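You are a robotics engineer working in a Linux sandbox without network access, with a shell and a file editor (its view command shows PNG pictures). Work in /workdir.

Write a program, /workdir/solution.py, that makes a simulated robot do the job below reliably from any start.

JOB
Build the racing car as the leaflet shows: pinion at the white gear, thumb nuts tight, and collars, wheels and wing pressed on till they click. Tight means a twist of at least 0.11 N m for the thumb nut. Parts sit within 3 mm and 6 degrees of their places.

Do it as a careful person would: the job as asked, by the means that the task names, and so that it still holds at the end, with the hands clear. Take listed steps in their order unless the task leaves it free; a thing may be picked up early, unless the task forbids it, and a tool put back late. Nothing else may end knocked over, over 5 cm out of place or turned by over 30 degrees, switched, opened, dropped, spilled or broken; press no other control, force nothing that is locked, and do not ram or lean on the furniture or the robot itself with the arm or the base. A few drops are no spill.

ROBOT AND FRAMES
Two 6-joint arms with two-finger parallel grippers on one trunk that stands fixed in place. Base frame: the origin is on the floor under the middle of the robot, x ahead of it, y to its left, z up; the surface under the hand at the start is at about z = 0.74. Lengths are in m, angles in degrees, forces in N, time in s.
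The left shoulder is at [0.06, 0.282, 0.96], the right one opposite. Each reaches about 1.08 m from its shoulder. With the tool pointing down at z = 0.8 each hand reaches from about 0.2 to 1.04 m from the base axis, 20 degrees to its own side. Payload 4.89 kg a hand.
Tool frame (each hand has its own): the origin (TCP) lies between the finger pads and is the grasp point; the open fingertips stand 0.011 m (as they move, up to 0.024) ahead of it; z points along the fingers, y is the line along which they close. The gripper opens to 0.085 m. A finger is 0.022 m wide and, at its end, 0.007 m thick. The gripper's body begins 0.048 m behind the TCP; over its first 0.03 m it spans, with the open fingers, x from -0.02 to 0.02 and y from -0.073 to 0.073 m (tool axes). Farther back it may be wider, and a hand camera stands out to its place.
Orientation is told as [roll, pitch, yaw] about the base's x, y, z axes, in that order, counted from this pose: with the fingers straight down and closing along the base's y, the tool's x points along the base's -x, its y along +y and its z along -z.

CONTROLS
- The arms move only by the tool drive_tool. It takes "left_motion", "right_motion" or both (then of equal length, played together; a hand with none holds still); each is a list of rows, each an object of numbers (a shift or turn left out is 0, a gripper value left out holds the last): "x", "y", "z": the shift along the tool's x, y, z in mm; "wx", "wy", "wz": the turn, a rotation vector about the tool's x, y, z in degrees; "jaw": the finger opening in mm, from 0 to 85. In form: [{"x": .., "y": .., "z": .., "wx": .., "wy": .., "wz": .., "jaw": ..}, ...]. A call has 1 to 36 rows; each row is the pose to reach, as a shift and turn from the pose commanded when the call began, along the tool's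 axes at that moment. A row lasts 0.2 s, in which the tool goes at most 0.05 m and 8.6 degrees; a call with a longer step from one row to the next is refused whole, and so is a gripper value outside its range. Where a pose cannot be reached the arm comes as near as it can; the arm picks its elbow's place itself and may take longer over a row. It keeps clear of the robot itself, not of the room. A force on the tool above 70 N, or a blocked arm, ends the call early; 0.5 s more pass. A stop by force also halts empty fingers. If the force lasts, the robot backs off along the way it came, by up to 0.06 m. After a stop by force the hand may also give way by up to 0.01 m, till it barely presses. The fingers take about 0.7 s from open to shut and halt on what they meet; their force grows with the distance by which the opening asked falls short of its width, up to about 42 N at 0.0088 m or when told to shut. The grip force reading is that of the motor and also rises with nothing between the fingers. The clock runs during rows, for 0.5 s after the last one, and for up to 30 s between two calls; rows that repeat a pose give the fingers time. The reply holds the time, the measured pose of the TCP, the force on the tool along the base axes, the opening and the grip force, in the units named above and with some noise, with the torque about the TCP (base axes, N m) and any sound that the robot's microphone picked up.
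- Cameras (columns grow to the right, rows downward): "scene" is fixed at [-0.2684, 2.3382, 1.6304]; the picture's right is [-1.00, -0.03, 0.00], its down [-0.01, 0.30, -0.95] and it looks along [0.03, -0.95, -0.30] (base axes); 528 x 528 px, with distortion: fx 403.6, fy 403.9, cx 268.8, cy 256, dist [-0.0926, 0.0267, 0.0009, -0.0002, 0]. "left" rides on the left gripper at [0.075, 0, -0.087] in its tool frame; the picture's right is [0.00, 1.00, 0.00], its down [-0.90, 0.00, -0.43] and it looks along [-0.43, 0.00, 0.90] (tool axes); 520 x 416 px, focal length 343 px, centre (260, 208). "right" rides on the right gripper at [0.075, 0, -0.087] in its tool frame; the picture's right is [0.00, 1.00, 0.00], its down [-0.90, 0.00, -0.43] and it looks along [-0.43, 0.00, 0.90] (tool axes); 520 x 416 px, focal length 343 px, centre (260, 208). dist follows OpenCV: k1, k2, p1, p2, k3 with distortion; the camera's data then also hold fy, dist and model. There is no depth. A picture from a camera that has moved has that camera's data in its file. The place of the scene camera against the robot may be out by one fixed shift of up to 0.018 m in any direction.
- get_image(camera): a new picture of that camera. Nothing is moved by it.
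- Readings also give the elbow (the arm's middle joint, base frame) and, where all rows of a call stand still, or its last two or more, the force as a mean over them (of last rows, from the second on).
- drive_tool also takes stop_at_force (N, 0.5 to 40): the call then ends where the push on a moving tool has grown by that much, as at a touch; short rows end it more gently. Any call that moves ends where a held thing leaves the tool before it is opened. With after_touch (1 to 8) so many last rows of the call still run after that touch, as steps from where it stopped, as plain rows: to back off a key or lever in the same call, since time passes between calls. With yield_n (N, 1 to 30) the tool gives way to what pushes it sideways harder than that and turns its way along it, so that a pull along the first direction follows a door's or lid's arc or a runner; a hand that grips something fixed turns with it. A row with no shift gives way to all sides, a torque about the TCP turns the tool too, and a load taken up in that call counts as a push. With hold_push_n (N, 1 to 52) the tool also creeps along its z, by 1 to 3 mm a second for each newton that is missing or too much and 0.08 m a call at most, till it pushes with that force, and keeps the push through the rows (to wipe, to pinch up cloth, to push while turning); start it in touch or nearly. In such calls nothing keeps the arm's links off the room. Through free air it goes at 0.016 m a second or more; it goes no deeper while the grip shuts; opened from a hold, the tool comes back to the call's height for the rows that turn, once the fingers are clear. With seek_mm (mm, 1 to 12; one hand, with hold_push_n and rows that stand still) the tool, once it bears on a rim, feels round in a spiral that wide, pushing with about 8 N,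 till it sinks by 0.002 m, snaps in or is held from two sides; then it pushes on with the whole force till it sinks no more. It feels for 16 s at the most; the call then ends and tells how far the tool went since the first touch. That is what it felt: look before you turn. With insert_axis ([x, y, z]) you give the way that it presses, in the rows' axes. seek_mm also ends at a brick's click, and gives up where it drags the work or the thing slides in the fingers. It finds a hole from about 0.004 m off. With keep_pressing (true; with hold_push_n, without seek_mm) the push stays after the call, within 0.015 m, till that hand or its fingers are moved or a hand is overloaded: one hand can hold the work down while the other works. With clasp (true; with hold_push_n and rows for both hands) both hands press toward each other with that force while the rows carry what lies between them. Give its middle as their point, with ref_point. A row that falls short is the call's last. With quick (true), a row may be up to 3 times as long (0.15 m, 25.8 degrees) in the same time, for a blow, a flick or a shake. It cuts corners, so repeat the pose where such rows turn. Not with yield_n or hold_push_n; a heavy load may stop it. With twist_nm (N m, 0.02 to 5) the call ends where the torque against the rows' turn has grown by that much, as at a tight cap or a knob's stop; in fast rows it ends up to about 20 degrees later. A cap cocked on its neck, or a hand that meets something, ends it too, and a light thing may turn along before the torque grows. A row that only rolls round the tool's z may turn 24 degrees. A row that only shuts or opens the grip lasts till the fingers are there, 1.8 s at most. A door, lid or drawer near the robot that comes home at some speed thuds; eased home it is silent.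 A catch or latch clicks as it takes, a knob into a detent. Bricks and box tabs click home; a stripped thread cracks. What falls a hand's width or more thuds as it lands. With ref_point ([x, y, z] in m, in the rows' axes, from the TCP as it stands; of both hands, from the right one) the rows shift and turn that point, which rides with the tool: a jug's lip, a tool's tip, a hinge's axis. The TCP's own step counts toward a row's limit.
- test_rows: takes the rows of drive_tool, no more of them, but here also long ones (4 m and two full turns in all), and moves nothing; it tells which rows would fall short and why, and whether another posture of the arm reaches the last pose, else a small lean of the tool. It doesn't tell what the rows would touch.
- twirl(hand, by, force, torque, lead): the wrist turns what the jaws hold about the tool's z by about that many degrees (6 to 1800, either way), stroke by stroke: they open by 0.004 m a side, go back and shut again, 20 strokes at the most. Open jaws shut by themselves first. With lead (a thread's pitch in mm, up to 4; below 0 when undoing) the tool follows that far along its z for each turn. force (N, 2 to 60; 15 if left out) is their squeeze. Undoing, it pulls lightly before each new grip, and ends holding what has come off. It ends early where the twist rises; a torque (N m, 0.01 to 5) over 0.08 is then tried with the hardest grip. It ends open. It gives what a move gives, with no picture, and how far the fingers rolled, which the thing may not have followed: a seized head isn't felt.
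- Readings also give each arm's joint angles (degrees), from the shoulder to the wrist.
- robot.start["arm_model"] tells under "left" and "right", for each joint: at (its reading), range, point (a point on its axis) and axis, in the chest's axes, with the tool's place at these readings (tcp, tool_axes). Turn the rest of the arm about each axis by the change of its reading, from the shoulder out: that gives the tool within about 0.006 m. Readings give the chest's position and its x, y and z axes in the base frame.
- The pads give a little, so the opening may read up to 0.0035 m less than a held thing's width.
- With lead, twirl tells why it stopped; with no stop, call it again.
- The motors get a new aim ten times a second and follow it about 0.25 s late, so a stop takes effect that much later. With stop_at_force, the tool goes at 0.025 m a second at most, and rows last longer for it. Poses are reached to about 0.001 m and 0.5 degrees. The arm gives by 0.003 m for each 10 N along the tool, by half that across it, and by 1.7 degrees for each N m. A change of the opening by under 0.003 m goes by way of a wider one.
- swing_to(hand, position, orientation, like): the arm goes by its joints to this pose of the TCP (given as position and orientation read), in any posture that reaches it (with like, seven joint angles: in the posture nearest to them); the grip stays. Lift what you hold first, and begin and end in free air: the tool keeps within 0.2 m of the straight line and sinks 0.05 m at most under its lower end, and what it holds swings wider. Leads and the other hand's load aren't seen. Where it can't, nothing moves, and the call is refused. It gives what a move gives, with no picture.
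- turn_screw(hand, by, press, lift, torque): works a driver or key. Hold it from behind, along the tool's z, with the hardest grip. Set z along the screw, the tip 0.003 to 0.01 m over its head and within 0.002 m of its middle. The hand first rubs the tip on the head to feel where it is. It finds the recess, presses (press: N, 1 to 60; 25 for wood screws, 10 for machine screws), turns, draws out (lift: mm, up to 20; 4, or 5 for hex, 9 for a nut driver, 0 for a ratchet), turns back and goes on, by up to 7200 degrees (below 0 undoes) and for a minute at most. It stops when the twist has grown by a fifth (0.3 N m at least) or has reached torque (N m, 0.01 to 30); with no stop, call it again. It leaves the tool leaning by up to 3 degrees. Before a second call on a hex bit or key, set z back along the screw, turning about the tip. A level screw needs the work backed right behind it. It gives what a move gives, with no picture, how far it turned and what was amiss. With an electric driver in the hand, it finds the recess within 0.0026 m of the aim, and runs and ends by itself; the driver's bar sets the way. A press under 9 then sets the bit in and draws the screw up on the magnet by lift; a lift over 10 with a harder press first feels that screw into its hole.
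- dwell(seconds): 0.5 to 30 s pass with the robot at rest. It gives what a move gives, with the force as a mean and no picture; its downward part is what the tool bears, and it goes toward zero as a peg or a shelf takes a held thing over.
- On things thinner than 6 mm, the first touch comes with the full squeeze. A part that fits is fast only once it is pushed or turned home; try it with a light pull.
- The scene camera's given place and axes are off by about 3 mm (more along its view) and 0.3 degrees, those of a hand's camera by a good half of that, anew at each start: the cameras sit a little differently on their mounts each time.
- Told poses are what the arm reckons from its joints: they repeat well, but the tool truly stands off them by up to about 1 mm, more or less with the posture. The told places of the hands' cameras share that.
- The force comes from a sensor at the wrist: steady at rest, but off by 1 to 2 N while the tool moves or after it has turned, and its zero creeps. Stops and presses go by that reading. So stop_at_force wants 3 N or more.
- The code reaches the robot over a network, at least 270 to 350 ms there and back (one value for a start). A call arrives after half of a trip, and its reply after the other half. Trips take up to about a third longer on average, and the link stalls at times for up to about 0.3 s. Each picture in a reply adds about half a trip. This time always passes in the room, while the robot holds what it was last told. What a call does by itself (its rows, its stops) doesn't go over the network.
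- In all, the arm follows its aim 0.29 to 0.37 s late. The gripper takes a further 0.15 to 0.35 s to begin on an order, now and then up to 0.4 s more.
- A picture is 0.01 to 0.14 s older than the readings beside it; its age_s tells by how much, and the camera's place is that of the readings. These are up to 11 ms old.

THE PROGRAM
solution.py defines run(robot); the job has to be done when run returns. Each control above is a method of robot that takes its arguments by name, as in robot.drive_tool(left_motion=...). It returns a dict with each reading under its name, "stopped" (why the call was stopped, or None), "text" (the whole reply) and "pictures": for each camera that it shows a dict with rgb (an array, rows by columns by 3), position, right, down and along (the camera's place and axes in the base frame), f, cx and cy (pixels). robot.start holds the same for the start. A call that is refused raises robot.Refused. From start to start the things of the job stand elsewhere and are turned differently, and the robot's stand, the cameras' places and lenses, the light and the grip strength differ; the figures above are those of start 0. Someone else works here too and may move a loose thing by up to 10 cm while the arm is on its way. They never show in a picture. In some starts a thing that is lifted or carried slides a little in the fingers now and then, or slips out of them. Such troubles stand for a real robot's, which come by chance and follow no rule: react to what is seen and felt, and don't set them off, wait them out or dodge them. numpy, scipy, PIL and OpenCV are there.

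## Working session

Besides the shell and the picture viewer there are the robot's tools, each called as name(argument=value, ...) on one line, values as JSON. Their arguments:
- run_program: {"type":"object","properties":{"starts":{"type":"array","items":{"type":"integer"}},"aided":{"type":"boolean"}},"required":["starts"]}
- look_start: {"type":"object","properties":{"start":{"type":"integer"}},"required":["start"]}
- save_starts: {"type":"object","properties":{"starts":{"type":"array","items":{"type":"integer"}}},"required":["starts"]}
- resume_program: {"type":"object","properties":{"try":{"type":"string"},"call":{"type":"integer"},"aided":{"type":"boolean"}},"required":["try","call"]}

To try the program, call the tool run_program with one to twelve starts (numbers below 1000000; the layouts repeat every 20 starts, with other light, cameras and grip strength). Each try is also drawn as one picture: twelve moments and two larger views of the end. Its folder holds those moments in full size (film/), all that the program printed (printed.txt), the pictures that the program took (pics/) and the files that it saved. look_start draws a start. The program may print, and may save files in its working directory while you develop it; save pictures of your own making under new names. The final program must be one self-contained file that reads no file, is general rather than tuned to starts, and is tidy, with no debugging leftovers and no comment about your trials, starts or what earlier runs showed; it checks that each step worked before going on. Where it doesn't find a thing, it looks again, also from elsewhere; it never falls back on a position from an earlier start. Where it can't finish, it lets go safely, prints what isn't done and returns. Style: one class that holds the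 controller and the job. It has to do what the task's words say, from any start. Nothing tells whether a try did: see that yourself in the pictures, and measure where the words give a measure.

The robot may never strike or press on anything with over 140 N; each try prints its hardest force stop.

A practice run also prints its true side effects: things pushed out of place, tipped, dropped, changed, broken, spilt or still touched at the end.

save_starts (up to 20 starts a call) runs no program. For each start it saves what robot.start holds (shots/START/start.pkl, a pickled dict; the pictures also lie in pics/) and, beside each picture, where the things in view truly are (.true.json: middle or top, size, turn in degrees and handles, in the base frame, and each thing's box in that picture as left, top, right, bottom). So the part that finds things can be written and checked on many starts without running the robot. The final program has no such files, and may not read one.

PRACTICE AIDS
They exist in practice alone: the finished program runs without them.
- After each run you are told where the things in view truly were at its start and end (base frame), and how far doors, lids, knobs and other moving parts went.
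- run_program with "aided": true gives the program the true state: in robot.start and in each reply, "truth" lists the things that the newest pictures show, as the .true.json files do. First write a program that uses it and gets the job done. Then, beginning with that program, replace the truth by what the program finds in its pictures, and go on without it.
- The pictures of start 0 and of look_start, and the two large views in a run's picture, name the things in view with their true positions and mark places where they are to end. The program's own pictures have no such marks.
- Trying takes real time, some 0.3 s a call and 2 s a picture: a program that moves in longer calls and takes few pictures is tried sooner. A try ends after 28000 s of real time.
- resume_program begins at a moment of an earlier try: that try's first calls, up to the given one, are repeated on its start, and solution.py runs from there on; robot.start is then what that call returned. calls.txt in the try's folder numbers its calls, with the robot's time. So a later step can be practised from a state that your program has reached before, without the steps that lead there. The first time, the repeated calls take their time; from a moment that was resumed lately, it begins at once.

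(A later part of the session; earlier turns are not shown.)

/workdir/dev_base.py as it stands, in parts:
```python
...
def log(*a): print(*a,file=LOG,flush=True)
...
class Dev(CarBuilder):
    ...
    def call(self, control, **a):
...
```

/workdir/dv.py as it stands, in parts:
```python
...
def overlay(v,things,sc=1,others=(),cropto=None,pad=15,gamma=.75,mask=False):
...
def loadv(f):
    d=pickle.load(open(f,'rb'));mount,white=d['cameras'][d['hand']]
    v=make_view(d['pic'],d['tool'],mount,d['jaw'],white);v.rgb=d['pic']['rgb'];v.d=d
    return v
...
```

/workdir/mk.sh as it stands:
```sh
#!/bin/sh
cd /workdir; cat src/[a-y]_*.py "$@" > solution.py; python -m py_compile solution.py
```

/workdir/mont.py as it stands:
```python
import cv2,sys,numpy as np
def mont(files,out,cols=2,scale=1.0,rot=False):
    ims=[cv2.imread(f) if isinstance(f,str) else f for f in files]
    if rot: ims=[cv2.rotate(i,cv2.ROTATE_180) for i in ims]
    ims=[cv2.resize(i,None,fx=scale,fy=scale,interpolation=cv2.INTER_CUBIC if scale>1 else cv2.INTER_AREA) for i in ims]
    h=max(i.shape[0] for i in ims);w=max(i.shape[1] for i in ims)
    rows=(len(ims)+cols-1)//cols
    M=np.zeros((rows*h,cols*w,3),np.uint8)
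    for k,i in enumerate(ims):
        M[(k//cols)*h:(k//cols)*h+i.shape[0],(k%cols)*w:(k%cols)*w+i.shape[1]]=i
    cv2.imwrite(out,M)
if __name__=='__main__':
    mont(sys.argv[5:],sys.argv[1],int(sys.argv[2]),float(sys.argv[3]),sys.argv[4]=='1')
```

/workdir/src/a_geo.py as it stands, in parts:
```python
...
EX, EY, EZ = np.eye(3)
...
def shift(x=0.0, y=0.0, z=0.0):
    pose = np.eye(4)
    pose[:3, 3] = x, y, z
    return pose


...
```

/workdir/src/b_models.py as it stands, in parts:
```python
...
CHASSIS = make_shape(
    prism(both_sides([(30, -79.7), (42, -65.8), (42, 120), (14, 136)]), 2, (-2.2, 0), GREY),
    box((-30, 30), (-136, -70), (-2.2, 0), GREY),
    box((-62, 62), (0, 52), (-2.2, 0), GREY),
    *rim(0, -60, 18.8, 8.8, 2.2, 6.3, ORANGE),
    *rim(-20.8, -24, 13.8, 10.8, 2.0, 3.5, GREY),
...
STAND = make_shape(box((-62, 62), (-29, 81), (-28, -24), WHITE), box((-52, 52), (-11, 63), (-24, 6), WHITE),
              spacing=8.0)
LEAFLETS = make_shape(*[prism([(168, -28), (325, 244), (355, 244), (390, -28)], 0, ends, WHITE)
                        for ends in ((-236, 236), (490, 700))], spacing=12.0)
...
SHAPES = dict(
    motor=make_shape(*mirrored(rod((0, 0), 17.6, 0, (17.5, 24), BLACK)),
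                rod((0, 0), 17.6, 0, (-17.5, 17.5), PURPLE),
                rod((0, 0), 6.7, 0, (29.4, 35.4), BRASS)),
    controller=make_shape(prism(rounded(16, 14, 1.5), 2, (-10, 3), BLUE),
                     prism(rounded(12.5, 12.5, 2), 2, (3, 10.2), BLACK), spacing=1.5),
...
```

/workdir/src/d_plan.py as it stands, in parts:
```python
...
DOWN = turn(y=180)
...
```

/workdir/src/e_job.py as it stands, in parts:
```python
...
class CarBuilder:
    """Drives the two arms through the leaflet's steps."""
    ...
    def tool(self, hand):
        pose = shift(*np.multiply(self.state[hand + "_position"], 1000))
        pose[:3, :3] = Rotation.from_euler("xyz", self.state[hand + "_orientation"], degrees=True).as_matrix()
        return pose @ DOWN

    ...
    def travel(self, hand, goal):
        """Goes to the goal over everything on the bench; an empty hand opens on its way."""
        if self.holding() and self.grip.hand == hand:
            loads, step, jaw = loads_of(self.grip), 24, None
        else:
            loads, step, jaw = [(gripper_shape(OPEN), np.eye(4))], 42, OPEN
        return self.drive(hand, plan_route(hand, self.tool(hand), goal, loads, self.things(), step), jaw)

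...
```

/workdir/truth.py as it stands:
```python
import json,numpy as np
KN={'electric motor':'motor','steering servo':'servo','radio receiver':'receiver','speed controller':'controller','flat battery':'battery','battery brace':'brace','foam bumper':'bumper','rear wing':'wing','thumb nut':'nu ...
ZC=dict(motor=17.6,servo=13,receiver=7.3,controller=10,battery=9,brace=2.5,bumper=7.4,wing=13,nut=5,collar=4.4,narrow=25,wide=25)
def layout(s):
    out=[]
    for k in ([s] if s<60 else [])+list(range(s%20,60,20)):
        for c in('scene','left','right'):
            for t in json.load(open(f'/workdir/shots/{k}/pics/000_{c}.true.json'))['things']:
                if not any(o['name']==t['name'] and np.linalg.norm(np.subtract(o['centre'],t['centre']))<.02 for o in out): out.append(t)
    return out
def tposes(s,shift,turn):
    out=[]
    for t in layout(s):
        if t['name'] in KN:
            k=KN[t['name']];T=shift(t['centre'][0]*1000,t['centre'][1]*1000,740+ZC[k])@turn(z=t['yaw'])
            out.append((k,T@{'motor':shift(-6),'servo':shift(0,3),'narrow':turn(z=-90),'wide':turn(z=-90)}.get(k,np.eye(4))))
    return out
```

run_program(starts=[0,6,8,16], aided=true)

```text
start 0: the program ran to its end; ended at 622 s after 213 calls; force stops 0; side effects: none; picture: runs/010_start0/film.png
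truly, at the start (base frame, m): electric motor middle [0.756, 0.263, 0.758], turned -116.0 degrees; steering servo middle [0.684, 0.335, 0.755], turned 44.0 degrees; radio receiver middle [0.795, 0.088, 0.747], turned 12.0 degrees; speed controller middle [0.502, -0.113, 0.75], turned 149.0 degrees; flat battery middle [0.79, -0.158, 0.749], turned 85.0 degrees; battery brace middle [0.829, -0.402, 0.746], turned 160.0 degrees; foam bumper middle [0.886, 0.304, 0.748], turned -54.0 degrees; rear wing middle [0.871, 0.166, 0.753], turned -91.0 degrees; thumb nut middle [0.719, -0.234, 0.745], turned 96.0 degrees; post collar middle [0.699, 0.216, 0.744], turned 159.0 degrees; narrow foam wheel middle [0.562, 0.131, 0.765], turned -151.0 degrees; wide foam wheel middle [0.803, 0.152, 0.765], turned -161.0 degrees; thumb nut middle [0.902, -0.321, 0.745], turned -119.0 degrees; post collar middle [0.668, -0.362, 0.744], turned -175.0 degrees; narrow foam wheel middle [0.561, -0.171, 0.765], turned -10.0 degrees; wide foam wheel middle [0.797, -0.251, 0.765], turned 10.0 degrees
truly, at the end (base frame, m): electric motor middle [0.806, -0.046, 0.787], turned -90.0 degrees; steering servo middle [0.663, -0.04, 0.783], turned -90.0 degrees; speed controller middle [0.702, -0.06, 0.778], turned 90.0 degrees; flat battery middle [0.752, -0.04, 0.777], turned -90.0 degrees; battery brace middle [0.752, -0.04, 0.792], turned 89.0 degrees; foam bumper middle [0.886, 0.304, 0.748], turned -54.0 degrees; rear wing middle [0.871, 0.166, 0.753], turned -91.0 degrees; post collar middle [0.699, 0.216, 0.744], turned 159.0 degrees; narrow foam wheel middle [0.562, 0.131, 0.765], turned -151.0 degrees; wide foam wheel middle [0.803, 0.152, 0.765], turned -161.0 degrees; post collar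 middle [0.668, -0.362, 0.744], turned -175.0 degrees; narrow foam wheel middle [0.561, -0.171, 0.765], turned -10.0 degrees; wide foam wheel middle [0.797, -0.251, 0.765], turned 10.0 degrees; bump stop middle [0.7, -0.498, 0.746], turned -90.0 degrees; threaded collar middle [0.7, -0.56, 0.744], turned -90.0 degrees
nut FAILED not-tight search-failed
Not fitted: nut, nut, bumper, collar, collar, narrow, narrow, wide, wide, wing

start 6: the program ran to its end; ended at 1050 s after 213 calls; force stops 0; side effects: none; picture: runs/010_start6/film.png
truly, at the start (base frame, m): electric motor middle [0.782, 0.386, 0.758], turned -19.0 degrees; steering servo middle [0.698, 0.489, 0.755], turned -134.0 degrees; radio receiver middle [0.907, 0.443, 0.747], turned -137.0 degrees; speed controller middle [0.634, 0.072, 0.75], turned 32.0 degrees; flat battery middle [0.518, -0.052, 0.749], turned 159.0 degrees; battery brace middle [0.824, -0.185, 0.746], turned -152.0 degrees; foam bumper middle [0.791, 0.479, 0.748], turned 72.0 degrees; rear wing middle [0.873, 0.32, 0.753], turned -90.0 degrees; thumb nut middle [0.922, -0.278, 0.745], turned -28.0 degrees; post collar middle [0.666, 0.298, 0.744], turned -81.0 degrees; narrow foam wheel middle [0.784, 0.232, 0.765], turned 174.0 degrees; wide foam wheel middle [0.812, 0.319, 0.765], turned 177.0 degrees; thumb nut middle [0.957, -0.216, 0.745], turned 21.0 degrees; post collar middle [0.704, -0.114, 0.744], turned -46.0 degrees; narrow foam wheel middle [0.637, 0.004, 0.765], turned 9.0 degrees; wide foam wheel middle [0.848, -0.064, 0.765], turned 12.0 degrees
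truly, at the end (base frame, m): electric motor middle [0.806, 0.104, 0.787], turned -90.0 degrees; steering servo middle [0.698, 0.489, 0.755], turned -134.0 degrees; speed controller middle [0.634, 0.072, 0.75], turned 32.0 degrees; flat battery middle [0.518, -0.052, 0.749], turned 159.0 degrees; foam bumper middle [0.791, 0.479, 0.748], turned 72.0 degrees; rear wing middle [0.873, 0.32, 0.753], turned -90.0 degrees; narrow foam wheel middle [0.784, 0.232, 0.765], turned 174.0 degrees; wide foam wheel middle [0.812, 0.319, 0.765], turned 177.0 degrees; post collar middle [0.704, -0.114, 0.744], turned -46.0 degrees; narrow foam wheel middle [0.74, -0.025, 0.762], turned 45.0 degrees; wide foam wheel middle [0.848, -0.064, 0.765], turned 12.0 degrees; shock body middle [0.724, -0.475, 0.762], turned -90.0 degrees; threaded collar middle [0.7, -0.41, 0.744], turned -90.0 degrees; shock rest middle [0.71, -0.475, 0.752], turned -90.0 degrees
controller FAILED relay
Not fitted: controller, receiver, servo, battery, brace, nut, nut, bumper, collar, collar, narrow, narrow, wide, wide, wing

start 8: the program ran to its end; ended at 632 s after 224 calls; force stops 0; side effects: none; picture: runs/010_start8/film.png
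truly, at the start (base frame, m): electric motor middle [0.729, 0.317, 0.758], turned -70.0 degrees; steering servo middle [0.919, 0.304, 0.755], turned 165.0 degrees; radio receiver middle [0.743, 0.112, 0.747], turned 27.0 degrees; speed controller middle [1.005, -0.325, 0.75], turned 0.0 degrees; flat battery middle [0.511, -0.196, 0.749], turned -50.0 degrees; battery brace middle [0.774, -0.348, 0.746], turned -179.0 degrees; foam bumper middle [0.647, 0.103, 0.748], turned -4.0 degrees; rear wing middle [0.835, 0.188, 0.753], turned -64.0 degrees; thumb nut middle [0.865, -0.204, 0.745], turned -123.0 degrees; post collar middle [0.625, 0.261, 0.744], turned -46.0 degrees; narrow foam wheel middle [0.546, 0.069, 0.765], turned 146.0 degrees; wide foam wheel middle [0.799, 0.085, 0.765], turned -177.0 degrees; thumb nut middle [0.91, -0.402, 0.745], turned 47.0 degrees; post collar middle [0.593, -0.225, 0.744], turned -148.0 degrees; narrow foam wheel middle [0.623, -0.151, 0.765], turned -20.0 degrees; wide foam wheel middle [0.848, -0.149, 0.765], turned 5.0 degrees
truly, at the end (base frame, m): electric motor middle [0.806, -0.045, 0.787], turned -90.0 degrees; steering servo middle [0.663, -0.04, 0.783], turned -91.0 degrees; speed controller middle [0.701, -0.06, 0.778], turned -90.0 degrees; flat battery middle [0.752, -0.04, 0.777], turned -90.0 degrees; battery brace middle [0.752, -0.04, 0.792], turned -90.0 degrees; foam bumper middle [0.647, 0.103, 0.748], turned -4.0 degrees; rear wing middle [0.835, 0.188, 0.753], turned -64.0 degrees; post collar middle [0.625, 0.261, 0.744], turned -46.0 degrees; narrow foam wheel middle [0.546, 0.069, 0.765], turned 146.0 degrees; wide foam wheel middle [0.799, 0.085, 0.765], turned -177.0 degrees; post collar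 middle [0.593, -0.225, 0.744], turned -148.0 degrees; narrow foam wheel middle [0.623, -0.151, 0.765], turned -20.0 degrees; bump stop middle [0.7, -0.498, 0.746], turned -90.0 degrees; threaded collar middle [0.7, -0.56, 0.744], turned -90.0 degrees
controller ok relay
nut FAILED not-tight search-failed
Not fitted: nut, nut, bumper, collar, collar, narrow, narrow, wide, wide, wing

start 16: the program ran to its end; ended at 629 s after 228 calls; force stops 0; side effects: none; picture: runs/010_start16/film.png
truly, at the start (base frame, m): electric motor middle [0.713, 0.227, 0.758], turned -137.0 degrees; steering servo middle [0.618, 0.29, 0.755], turned 66.0 degrees; radio receiver middle [0.577, 0.046, 0.747], turned -69.0 degrees; speed controller middle [0.488, -0.28, 0.75], turned -9.0 degrees; flat battery middle [0.482, -0.091, 0.749], turned -146.0 degrees; battery brace middle [0.46, -0.415, 0.746], turned 160.0 degrees; foam bumper middle [0.464, 0.063, 0.748], turned -97.0 degrees; rear wing middle [0.773, 0.12, 0.753], turned -90.0 degrees; thumb nut middle [0.803, -0.359, 0.745], turned -91.0 degrees; narrow foam wheel middle [0.577, 0.171, 0.765], turned 166.0 degrees; wide foam wheel middle [0.703, 0.106, 0.765], turned 152.0 degrees; thumb nut middle [0.751, -0.466, 0.745], turned -49.0 degrees; post collar middle [0.543, -0.325, 0.744], turned -119.0 degrees; narrow foam wheel middle [0.564, -0.254, 0.765], turned -7.0 degrees; wide foam wheel middle [0.68, -0.269, 0.765], turned -23.0 degrees; chock middle [0.564, -0.254, 0.744], turned -97.0 degrees
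truly, at the end (base frame, m): electric motor middle [0.707, -0.095, 0.787], turned -90.0 degrees; steering servo middle [0.563, -0.09, 0.783], turned -90.0 degrees; radio receiver middle [0.603, -0.069, 0.775], turned -90.0 degrees; speed controller middle [0.603, -0.111, 0.778], turned -90.0 degrees; flat battery middle [0.653, -0.091, 0.777], turned 90.0 degrees; battery brace middle [0.652, -0.09, 0.792], turned 90.0 degrees; foam bumper middle [0.464, 0.063, 0.748], turned -97.0 degrees; rear wing middle [0.773, 0.12, 0.753], turned -90.0 degrees; thumb nut middle [0.653, -0.145, 0.797], turned -110.0 degrees; post collar middle [0.511, 0.102, 0.744], turned 38.0 degrees; narrow foam wheel middle [0.577, 0.171, 0.765], turned 166.0 degrees; wide foam wheel middle [0.703, 0.106, 0.765], turned 152.0 degrees; thumb nut middle [0.751, -0.466, 0.745], turned -49.0 degrees; post collar middle [0.543, -0.325, 0.744], turned -119.0 degrees; narrow foam wheel middle [0.564, -0.254, 0.765], turned -7.0 degrees; wide foam wheel middle [0.68, -0.269, 0.765], turned -23.0 degrees
receiver ok jam jam jam
nut FAILED jam not-tight search-failed
Not fitted: nut, nut, bumper, collar, collar, narrow, narrow, wide, wide, wing
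```

```bash
cd /workdir; grep -v '^     #' runs/010_start0/log.txt | cut -c1-200; for s in 0 8 16; do grep -A14 -E 'push at' runs/010_start$s/log.txt | tail -15 | cut -c1-260; done
```

```text
car [725.8 -40.2 768.7] -90.13718798268756 [('motor', [-307.0, 33.0]), ('controller', [72.0, -223.0]), ('receiver', [-127.0, 69.0]), ('servo', [-377.0, -44.0]), ('battery', [116.0, 66.0]), ('brace', [
== motor
   refine True [ 0.1 -0.7  0.   0.   0.  -0.2] 0.59 true-est [-0.1  1.2  0.4] yaw -116.0/-116.1 tilt 0
   grip left cost 6.8 w 35.5 slant 7 relay False cam [ 1. -0. -0.] [-0.  -0.  19.8]
   find_in_hand [-0.1  0.  -0.1] [-0.  -0.2 -0.1] 0.52
   push at [ 0.1  0.1 -0.3] true-est [0.  1.  0.5] yaw -90.0/-90.3 tilt 0
   pushed True off [-0.  -0.2 -0.4]
   sits True [ 0.3  0.3  0.2  0.1  0.5 -0.2] 0.60 true-est [ 0.2  1.1 -0.9] yaw -90.0/-90.1 tilt 0
== controller
   refine True [  -0.     1.4    0.     0.    -0.  -179.8] 0.53 true-est [-0.3 -0.3 -0. ] yaw 149.0/-31.1 tilt 0
   grip right cost 4.6 w 28.0 slant 0 relay False cam [-1.  0. -0.] [ 0.   0.  20.4]
   find_in_hand [ 0.4 -0.  -1. ] [-0.   3.2  0. ] 0.46
   push at [-0.6  0.1 -0.2] true-est [-0.  -0.5 -0.7] yaw 90.0/-90.2 tilt 0
   pushed True off [-0.  -0.2  0.9]
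   sits True [-0.4 -0.1 -0.4 -0.1  0.8  0.2] 0.48 true-est [ 0.2 -0.1 -0.7] yaw 90.0/-90.1 tilt 0
== receiver
   refine True [-0.4  1.  -0.  -0.  -0.  -1.4] 0.50 true-est [ 0.2  0.5 -0.3] yaw 12.0/11.9 tilt 0
   grip left cost 6.6 w 20.0 slant 0 relay False cam [-1.  0. -0.] [-0.   0.  24.4]
   find_in_hand [ 0.4 -0.2 -0.1] [ 0.   0.1 -0. ] 0.53
   push at [ 0.3  0.2 -0.1] true-est [ 0.3 -0.1  0.4] yaw -90.0/-90.0 tilt 0
   pushed True off [ 0.  -0.1 -0.9]
   sits True [-0.4  0.2 -0.4  0.9 -0.2  0.5] 0.52 true-est [ 0.1  0.3 -1. ] yaw -90.0/-90.1 tilt 0
== servo
   refine True [-0.3  1.   0.  -0.   0.  -0.5] 0.42 true-est [ 0.1 -0.2 -0.3] yaw 44.0/43.2 tilt 0
   grip left cost 5.4 w 36 slant 0 relay False cam [-0. -1. -0.] [-0.   0.  20.2]
   find_in_hand [ 0.4  0.  -0. ] [ 0.   0.1 -0. ] 0.38
   push at [ 0.8 -0.  -0.1] true-est [0.5 0.2 0.2] yaw -90.0/-90.0 tilt 0
   pushed True off [ 0.2  0.1 -1.2]
   sits True [ 0.2 -0.   0.1 -1.1  0.3 -0.5] 0.40 true-est [ 0.2 -1.  -1. ] yaw -90.0/-90.1 tilt 0
== battery
   refine True [-1.1  1.2  0.   0.   0.  -0.2] 0.85 true-est [-0.1 -0.7 -0. ] yaw 85.0/84.7 tilt 0
   grip right cost 6.2 w 47 slant 0 relay False cam [ 1. -0. -0.] [33.  -0.  19.8]
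   find_in_hand [-0.1  0.2 -0.5] [-0.  -0.4  0.4] 0.73
   push at [-0.  -0.  -0.4] true-est [-0.2  0.3 -0.3] yaw -91.0/-90.8 tilt 0
   pushed True off [-0.3  0.6  0.2]
   sits True [-0.4  0.4  0.  -0.3  0.6  0.1] 0.82 true-est [ 0.2  0.2 -0.7] yaw -90.0/-90.1 tilt 0
== brace
   refine True [  0.7   1.    0.    0.    0.  179.9] 0.71 true-est [-0.3 -0.5  0.4] yaw 160.0/-19.6 tilt 0
   grip right cost 5.9 w 16 slant 0 relay False cam [-1.  0. -0.] [ 0.   0.  23.3]
   find_in_hand [ 0.   0.  -0.3] [ 0.  -0.5 -0. ] 0.61
   push at [-0.4  0.  -0.1] true-est [-0.  -0.5 -0.5] yaw 90.0/-89.8 tilt 0
   pushed True off [-0.5  0.  -0.2]
   sits True [-0.4  0.   0.1  0.7 -0.4 -0.3] 0.66 true-est [ 0.2  0.2 -0.2] yaw 90.0/-90.1 tilt 0
== nut
   refine True [ -0.3  -0.7  -0.   -0.   -0.  164.9] 0.72 true-est [-0.1 -0.  -0.1] yaw 96.0/164.9 tilt 0
   grip right cost 5.4 w 17 slant 0 relay False cam [ 0.5 -0.9 -0. ] [ 0.   0.  21.8]
   find_in_hand [-0.1 -0.  -0. ] [ 0.  -0.1  0. ] 0.46
   push at [-0.3  0.1 -0.1] true-est [-0.6  0.1 -0.1] yaw 65.0/-90.1 tilt 0
   pushed True off [-0.1 -0.1  5.5]
   tight False [1.1 0.2 1. ]
  !! not-tight
  !! search-failed
   found False true-est [0.3 0.2 0.3] yaw 71.0/-90.1 tilt 0
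cpu 37.28325297
   push at [-0.3  0.1 -0.1] true-est [-0.6  0.1 -0.1] yaw 65.0/-90.1 tilt 0
     #139 t=326.2 drive r 3 [8] p=[55.1 25.8 60.9] F=[ 0.2  0.  -0.4] w=17.6 
     #140 t=327.7 drive r 2 [8] p=[55.2 25.7 62. ] F=[-0.1 -0.2 -0.3] w=17.6 
     #141 t=329.1 drive r 2 [8] p=[55.3 25.8 62. ] F=[0.3 0.1 0.3] w=17.6 
     #142 t=332.7 drive r 20 [4] p=[54.8 25.7 54.5] F=[ 0.  -0.4  0.6] w=17.6 {'stopped': 'touch row 14', 'stopped in row 14 (right hand)': "the force on the tool changed by as much as was asked; the commanded pose now lies on the row's line, as far along as t
   pushed True off [-0.1 -0.1  5.5]
     #143 t=351.8 twirl r 0 [240, 0.15, 1.0] p=[54.2 25.8 54. ] F=[-0.9  0.2  0.7] w=26.4 {'fingers rolled': 240.0, 'strokes': 3}
     #144 t=353.2 drive r 2 [8] p=[54.2 25.8 54. ] F=[0.1 0.2 0. ] w=26.4 
     #145 t=354.6 drive r 2 [8] p=[55. 27. 54.] F=[-0.3 -0.6 -0.1] w=26.4 
     #146 t=356.1 drive r 2 [8] p=[55.1 25.7 54.2] F=[0.1 0.2 0.1] w=26.4 
     #147 t=421.2 twirl r 0 [1800, 0.15, 1.0] p=[54.7 26.6 51.6] F=[-0.1  0.   1.2] w=27.6 {'fingers rolled': 1010.0, 'strokes': 7}
     #148 t=422.6 drive r 2 [8] p=[54.7 26.6 51.6] F=[-0.2  0.   0.3] w=27.6 
     #149 t=424.1 drive r 2 [8] p=[54.6 25.8 51.6] F=[ 0.4 -0.1  0.1] w=27.6 
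     #150 t=487.2 twirl r 0 [900, 0.15, 1.0] p=[54.5 26.7 50. ] F=[ 0.1 -0.4  0.1] w=26.4 {'fingers rolled': 900.0, 'strokes': 6}
     #151 t=488.6 drive r 2 [8] p=[54.2 25.6 50.2] F=[ 0.2  0.5 -0.1] w=26.4 
   push at [ 0.3  0.5 -0. ] true-est [ 0.5 -0.3 -0.4] yaw -180.0/-90.0 tilt 0
     #154 t=343.9 drive r 3 [8] p=[55.3 27.3 62.6] F=[-0.6  0.   0.4] w=17.3 
     #155 t=345.3 drive r 2 [8] p=[55.1 26.5 62.6] F=[-0.3 -0.2 -0.6] w=17.3 
     #156 t=348.4 drive r 20 [4] p=[55.3 26.7 56.6] F=[0.1 0.  0.7] w=17.3 {'stopped': 'touch row 11', 'stopped in row 11 (right hand)': "the force on the tool changed by as much as was asked; the commanded pose now lies on the row's line, as far along as the 
   pushed True off [ 0.2 -0.2  6.3]
     #157 t=367.3 twirl r 0 [240, 0.15, 1.0] p=[55.2 26.8 56.4] F=[-0.2 -1.1  1.1] w=28.1 {'fingers rolled': 240.0, 'strokes': 3}
     #158 t=368.7 drive r 2 [8] p=[55.2 26.8 56.3] F=[0.1 0.2 0.2] w=28.1 
     #159 t=432.9 twirl r 0 [1800, 0.15, 1.0] p=[55.2 26.9 55.3] F=[-0.2 -1.7  2.1] w=27.5 {'fingers rolled': 1010.0, 'strokes': 7}
     #160 t=434.4 drive r 2 [8] p=[55.2 26.9 55.3] F=[0.2 0.  0.1] w=27.5 
     #161 t=497.2 twirl r 0 [900, 0.15, 1.0] p=[55.8 26.8 53. ] F=[ 0.1 -0.1  0.4] w=27.5 {'fingers rolled': 900.0, 'strokes': 6}
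     #162 t=498.6 drive r 2 [8] p=[55.8 26.8 53. ] F=[-0.1 -0.3 -0.2] w=27.5 
     #163 t=500.0 drive r 2 [8] p=[54.7 26.7 52.9] F=[ 0.1 -0.4 -0.4] w=27.5 
     #164 t=501.4 drive r 2 [8] p=[55.7 26.4 53.4] F=[-0.2  0.1 -0.2] w=27.5 
   tight False [-0.5 -0.6  3.1]
  !! not-tight
   push at [-0.2 -0.2 -0.2] true-est [ 0.9 -0.3  0.1] yaw -149.0/-90.0 tilt 0
     #156 t=346.2 drive r 3 [8] p=[55.7 27.4 61.2] F=[0.2 0.3 0.7] w=17.1 
     #157 t=347.5 drive r 2 [8] p=[54.6 26.6 61.4] F=[ 0.2 -0.6  0.2] w=17.1 
     #158 t=350.8 drive r 20 [4] p=[54.6 26.8 55. ] F=[-0.8 -0.1  0.9] w=17.1 {'stopped': 'touch row 12', 'stopped in row 12 (right hand)': "the force on the tool changed by as much as was asked; the commanded pose now lies on the row's line, as far along as t
   pushed True off [-0.1 -0.1  6.2]
     #159 t=369.5 twirl r 0 [240, 0.15, 1.0] p=[54.3 26.1 54.1] F=[-1.5  0.5 -0.3] w=27.6 {'fingers rolled': 240.0, 'strokes': 3}
     #160 t=370.8 drive r 2 [8] p=[54.3 26.1 54.1] F=[0.1 0.  0. ] w=27.6 
     #161 t=372.2 drive r 2 [8] p=[55.4 25.9 54.2] F=[ 0.5 -0.4  0.1] w=27.6 
     #162 t=373.6 drive r 2 [8] p=[54.1 24.9 54.2] F=[ 0.1 -0.4  0. ] w=27.6 
     #163 t=435.0 twirl r 0 [1800, 0.15, 1.0] p=[55.2 25.4 53.2] F=[-2.1 -0.4  0.4] w=27.6 {'fingers rolled': 980.0, 'strokes': 6}
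     #164 t=436.3 drive r 2 [8] p=[55.2 25.4 53.2] F=[ 0.2  0.  -0.1] w=27.6 
     #165 t=437.7 drive r 2 [8] p=[54.1 26.5 53.1] F=[-0.2  0.5 -0.1] w=27.6 
     #166 t=439.0 drive r 2 [8] p=[55.1 25.8 53.3] F=[0.4 0.3 0.1] w=27.6 
     #167 t=499.9 twirl r 0 [900, 0.15, 1.0] p=[54.8 26.9 50.8] F=[0.7 0.1 0. ] w=27.6 {'fingers rolled': 900.0, 'strokes': 6}
     #168 t=501.3 drive r 2 [8] p=[54.5 26.1 50.9] F=[ 0.1  0.1 -0.4] w=27.6 
```

```bash
cd /workdir && grep -v '^     #' runs/010_start6/log.txt | cut -c1-170 | sed -n '9,22p'; grep -v '^     #' runs/010_start16/log.txt | cut -c1-150 | sed -n '/== receiver/,/== servo/p;/== nut/,$p'; grep -h '^car' runs/010*/log.txt | cut -c1-45; sed -n '/== nut/,$p' runs/010_start16/log.txt | grep -B8 -m1 '!! jam' | cut -c1-130
cat > dev2.py <<'EOF'

def run(robot):
    b=CarBuilder(robot);h='right'
    b.travel(h,shift(750,-95,900)@DOWN)
    def go(x=0,y=0,z=0,n=2,**k):
        b.call('drive_tool',right_motion=[dict(x=-x,y=y,z=-z)]*n,**k);return b.tool(h)[:3,3]
    f=open('out.txt','w');c=np.array([750.,-95,900])
    def seq(name,ds,**k):
        nonlocal c
        o=[]
        for d in ds:
            c=c+d;o.append(go(*map(float,d),**k)-c)
        print(name,k,'\n',np.array(o).T.round(1),file=f)
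    np.set_printoptions(suppress=True,linewidth=200)
    seq('still',[0*EX]*3)
    seq('x',[.25*EX]*10+[-.25*EX]*10)
    seq('y',[.25*EY]*10+[-.25*EY]*10)
    seq('z',[-1*EZ]*10+[1*EZ]*10)
    seq('z5',[-5*EZ,5*EZ]*5)
    seq('z5',[-5*EZ,5*EZ]*5,stop_at_force=8)
    seq('z5',[-5*EZ,5*EZ]*3,n=8)
    seq('x',[.25*EX]*8+[-.25*EX]*8,stop_at_force=8)
    f.close()
EOF
./mk.sh dev2.py
```

```text
== controller
   refine True [  1.7  -4.4   0.    0.   -0.  164.8] 0.35 true-est [-4.1  1.7  0. ] yaw 32.0/-163.0 tilt 0
   axle_hole_contrast -0.22
   refine True [  -0.7   -0.4   -0.    -0.    -0.  -179.8] 0.81 true-est [-0.2  0.6  0.1] yaw 9.0/-80.5 tilt 90
   axle_hole_contrast 0.14
   refine True [ -1.2  -0.2  -0.    0.   -0.  179.9] 0.74 true-est [ 0.3 -0.6  0.1] yaw 9.0/99.4 tilt 90
   axle_hole_contrast -0.23
   refine True [  -1.2    0.1   -0.    -0.    -0.  -179.9] 0.81 true-est [0.2 0.6 0.1] yaw 9.0/-80.6 tilt 90
   axle_hole_contrast 0.02
   refine True [ -1.    0.1  -0.    0.   -0.  179.8] 0.73 true-est [ 0.2 -0.3  0.1] yaw 9.0/99.3 tilt 90
   refine True [   0.9   -1.2   -0.    -0.    -0.  -177.9] 0.36 true-est [-2.9  0.8  0. ] yaw 32.0/19.1 tilt 0
   axle_hole_contrast -0.26
   refine True [  -0.7   -0.1    0.    -0.    -0.  -179.8] 0.82 true-est [0.  0.3 0.1] yaw 9.0/-80.6 tilt 90
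   axle_hole_contrast -0.01
== receiver
   refine True [ 0.9  0.8 -0.   0.   0.   0. ] 0.38 true-est [ 0.1 -0.9 -0.3] yaw -69.0/-68.9 tilt 0
   grip left cost 5.6 w 20.0 slant 0 relay False cam [-1.  0. -0.] [-0.   0.  24.4]
   find_in_hand [-0.  -0.1 -0.1] [-0.   0.2  0. ] 0.38
   push at [-0.2 -0.2 -0.2] true-est [ 0.3 -0.1  0.1] yaw -90.0/-90.0 tilt 0
   pushed False off [0.  0.1 3.9]
  !! jam
   find_in_hand [ 0.1 -0.  -0.1] [-0.   0.5  0.1] 0.39
   push at [-0.3  0.2 -0.2] true-est [-0.6 -1.  -0.2] yaw -90.0/-90.1 tilt 1
   pushed False off [ 0.4 -0.   4.2]
  !! jam
   push at [ 0.7  0.2 -0.2] true-est [-0.3 -0.9 -0. ] yaw -90.0/-89.7 tilt 1
   pushed False off [0.4 0.7 5. ]
  !! jam
   push at [-1.3  0.2 -0.2] true-est [-0.1  0.2  0.3] yaw -90.0/-89.7 tilt 1
   pushed True off [0.2 0.3 0.4]
   sits True [-0.1  0.3 -0.4 -0.  -0.8 -0.1] 0.43 true-est [-0.4  0.4  0.1] yaw -90.0/-90.0 tilt 0
== servo
== nut
   refine True [ -1.4   0.   -0.   -0.    0.  -47.1] 0.57 true-est [ 0.3  0.  -0.1] yaw -91.0/-47.1 tilt 0
   grip right cost 5.2 w 17 slant 0 relay False cam [-0. -1. -0.] [ 0.  -0.  21.8]
   find_in_hand [ 0.4 -0.   0.1] [-0.   0.1  0. ] 0.50
   push at [-0.3 -0.4 -0.2] true-est [1.  0.3 0.7] yaw -148.0/-89.5 tilt 0
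   pushed False off [ 0.1 -0.2  8.7]
  !! jam
   find_in_hand [ 0. -0.  0.] [ 0.   0.1 -0. ] 0.44
   push at [-0.2 -0.2 -0.2] true-est [ 0.9 -0.3  0.1] yaw -149.0/-90.0 tilt 0
   pushed True off [-0.1 -0.1  6.2]
   tight False [-0.8  0.2  2.1]
  !! not-tight
  !! search-failed
   found False true-est [0.6 0.2 1.4] yaw -110.0/-90.0 tilt 0
cpu 54.118797125
car [725.8 -40.2 768.7] -90.13718798268756 [(
car [626.4 -90.2 767.6] -89.95573662466751 [(
car [724.4 109.2 768.1] -89.94653712306402 [(
car [724.6 -39.2 767.3] -89.9937255433402 [('
     #149 photo right
   find_in_hand [ 0.4 -0.   0.1] [-0.   0.1  0. ] 0.50
   push at [-0.3 -0.4 -0.2] true-est [1.  0.3 0.7] yaw -148.0/-89.5 tilt 0
     #150 t=336.9 drive r 3 [8] p=[55.5 27.  61.5] F=[-0.4 -0.2 -0.2] w=17.1 
     #151 t=338.2 drive r 2 [8] p=[54.4 27.  61.5] F=[0.3 0.  0. ] w=17.1 
     #152 t=339.6 drive r 2 [8] p=[54.6 26.  60.6] F=[ 0.3  0.1 -0.1] w=17.1 
     #153 t=342.4 drive r 20 [4] p=[54.7 26.5 57.5] F=[-0.4 -0.5 -0.1] w=17.1 {'stopped': 'touch row 10', 'stopped in row 10 (righ
   pushed False off [ 0.1 -0.2  8.7]
  !! jam
```

run_program(starts=[0], aided=true)

```text
start 0: the program ran to its end; ended at 161 s after 106 calls; force stops 0; side effects: none; picture: runs/011_start0/film.png
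truly, at the start (base frame, m): electric motor middle [0.756, 0.263, 0.758], turned -116.0 degrees; steering servo middle [0.684, 0.335, 0.755], turned 44.0 degrees; radio receiver middle [0.795, 0.088, 0.747], turned 12.0 degrees; speed controller middle [0.502, -0.113, 0.75], turned 149.0 degrees; flat battery middle [0.79, -0.158, 0.749], turned 85.0 degrees; battery brace middle [0.829, -0.402, 0.746], turned 160.0 degrees; foam bumper middle [0.886, 0.304, 0.748], turned -54.0 degrees; rear wing middle [0.871, 0.166, 0.753], turned -91.0 degrees; thumb nut middle [0.719, -0.234, 0.745], turned 96.0 degrees; post collar middle [0.699, 0.216, 0.744], turned 159.0 degrees; narrow foam wheel middle [0.562, 0.131, 0.765], turned -151.0 degrees; wide foam wheel middle [0.803, 0.152, 0.765], turned -161.0 degrees; thumb nut middle [0.902, -0.321, 0.745], turned -119.0 degrees; post collar middle [0.668, -0.362, 0.744], turned -175.0 degrees; narrow foam wheel middle [0.561, -0.171, 0.765], turned -10.0 degrees; wide foam wheel middle [0.797, -0.251, 0.765], turned 10.0 degrees
truly, at the end (base frame, m): electric motor middle [0.756, 0.263, 0.758], turned -116.0 degrees; steering servo middle [0.684, 0.335, 0.755], turned 44.0 degrees; radio receiver middle [0.795, 0.088, 0.747], turned 12.0 degrees; speed controller middle [0.502, -0.113, 0.75], turned 149.0 degrees; flat battery middle [0.79, -0.158, 0.749], turned 85.0 degrees; battery brace middle [0.829, -0.402, 0.746], turned 160.0 degrees; foam bumper middle [0.886, 0.304, 0.748], turned -54.0 degrees; rear wing middle [0.871, 0.166, 0.753], turned -91.0 degrees; thumb nut middle [0.719, -0.234, 0.745], turned 96.0 degrees; post collar middle [0.699, 0.216, 0.744], turned 159.0 degrees; narrow foam wheel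 middle [0.562, 0.131, 0.765], turned -151.0 degrees; wide foam wheel middle [0.803, 0.152, 0.765], turned -161.0 degrees; thumb nut middle [0.902, -0.321, 0.745], turned -119.0 degrees; narrow foam wheel middle [0.561, -0.171, 0.765], turned -10.0 degrees; wide foam wheel middle [0.797, -0.251, 0.765], turned 10.0 degrees; racing car chassis middle [0.726, -0.04, 0.792], turned -90.0 degrees
```

```bash
cd /workdir && cat runs/011_start0/out.txt
```

```text
still {} 
 [[-0.1 -0.1 -0.1]
 [-0.2 -0.2 -0.2]
 [ 0.2  0.2  0.2]]
x {} 
 [[-0.4  0.3  0.1 -0.2 -0.4 -0.7  0.1 -0.1 -0.4 -0.6 -0.4 -0.1  0.1  0.4  0.6 -0.2  0.1  0.3  0.6  0.8]
 [-0.2 -0.3 -0.3 -0.3 -0.3 -0.3 -0.1 -0.1 -0.1 -0.1 -0.1 -0.1 -0.1 -0.1 -0.1 -0.2 -0.3 -0.3 -0.2 -0.3]
 [ 0.2  0.   0.   0.   0.   0.   0.2  0.2  0.2  0.2  0.2  0.2  0.2  0.2  0.2  0.1  0.   0.   0.   0. ]]
y {} 
 [[ 0.8  0.8  0.   0.   0.   0.   0.   0.   0.   0.   0.   0.   0.   0.   0.   0.1  0.   0.   0.   0. ]
 [-0.5 -0.8 -0.  -0.3 -0.5 -0.2 -0.5 -0.7 -1.  -1.2 -1.  -0.7 -0.5 -0.2  0.  -0.4 -0.   0.2  0.5  0.7]
 [ 0.   0.   0.2  0.1  0.1 -0.1  0.  -0.1 -0.1 -0.1 -0.1 -0.1 -0.1 -0.1 -0.1  0.   0.   0.   0.   0. ]]
z {} 
 [[ 0.3  0.4  0.4  0.2  0.1  0.2  0.1  0.1  0.1  0.2  0.2  0.1  0.   0.   0.3  0.4  0.4  0.4  0.1  0.2]
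 [-0.7 -0.5 -0.7 -0.6 -0.6 -0.5 -0.6 -0.6 -0.7 -0.6 -0.6 -0.6 -0.4 -0.7 -0.4 -0.3 -0.3 -0.4 -0.5 -0.4]
 [ 0.   0.1 -0.1  0.1 -0.2 -0.1  0.   0.   0.  -0.1  0.1  0.2  0.2  0.2  0.2  0.3 -0.7 -0.7 -0.2  0.1]]
z5 {} 
 [[ 0.3  0.1  0.1  0.2  0.3  0.2  0.3  0.2  0.3  0.3]
 [-0.5 -0.4 -0.4 -0.5 -0.5 -0.6 -0.5 -0.2 -0.5 -0.4]
 [ 0.  -0.2 -0.2  0.1  0.   0.   0.2  0.2  0.2 -0.3]]
z5 {'stop_at_force': 8} 
 [[ 0.2  0.3  0.1  0.2  0.3  0.3  0.3  0.4  0.3  0.2]
 [-0.4 -0.4 -0.6 -0.5 -0.4 -0.4 -0.3 -0.2 -0.1 -0.3]
 [ 0.   0.   0.   0.   0.2  0.   0.1  0.1  0.1  0.4]]
z5 {'n': 8} 
 [[ 0.4  0.4  0.5  0.2  0.5  0.4]
 [-0.4 -0.4 -0.3 -0.4 -0.2 -0.5]
 [ 0.4  0.  -0.1 -0.1  0.   0. ]]
x {'stop_at_force': 8} 
 [[ 0.1 -0.1 -0.4 -0.6 -0.1 -0.3 -0.6 -0.8 -0.6 -0.3 -0.1  0.2  0.1  0.4  0.6 -0.3]
 [-0.5 -0.5 -0.5 -0.5 -0.3 -0.2 -0.2 -0.2 -0.2 -0.2 -0.2 -0.2 -0.4 -0.4 -0.4 -0.2]
 [-0.1  0.   0.   0.   0.   0.1  0.1  0.1  0.1  0.1  0.1  0.1 -0.2 -0.2 -0.2  0. ]]
```

```bash
cd /workdir && sed -n '/== controller/,$p' runs/010_start6/log.txt | grep -E 'photo|refine|axle' | head -24 | cut -c1-40 | tr '\n' ' '; cat >> dv.py <<'EOF'
def thingsof(d,skip=None):
    return [(s,d['car']) for s in (CHASSIS,STAND,LEAFLETS)]+[(SHAPES[k],P) for k,P,kn,st in d['parts'] if kn and k!=skip]
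def photos(r,after,n=99):
    import re
    t=open(r+'/log.txt').read();return [f'{r}/v{int(x):03d}.pkl' for x in re.findall(r'#(\d+) photo',t[t.index(after):])][:n]
EOF
python -c "
from dv import *
ims=[overlay(loadv(f),[])[60:330,125:395] for f in photos('runs/010_start6','== controller',8)]
mont(ims,'v/a.png',4,1.5)
"
```

```text
     #37 photo left    refine True [  1.7  -4.4   0.    0.        #40 photo right    axle_hole_contrast -0.22    refine True [  -0.7   -0.4   -0.    -      #43 photo left    axle_hole_contrast 0.14    refine True [ -1.2  -0.2  -0.    0.        #46 photo right    axle_hole_contrast -0.23    refine True [  -1.2    0.1   -0.    -      #49 photo left    axle_hole_contrast 0.02    refine True [ -1.    0.1  -0.    0.        #51 photo left    refine True [   0.9   -1.2   -0.    -      #54 photo right    axle_hole_contrast -0.26    refine True [  -0.7   -0.1    0.    -      #57 photo left    axle_hole_contrast -0.01    refine True [ -0.9  -0.1  -0.    0.        #60 photo right    axle_hole_contrast -0.19 
```

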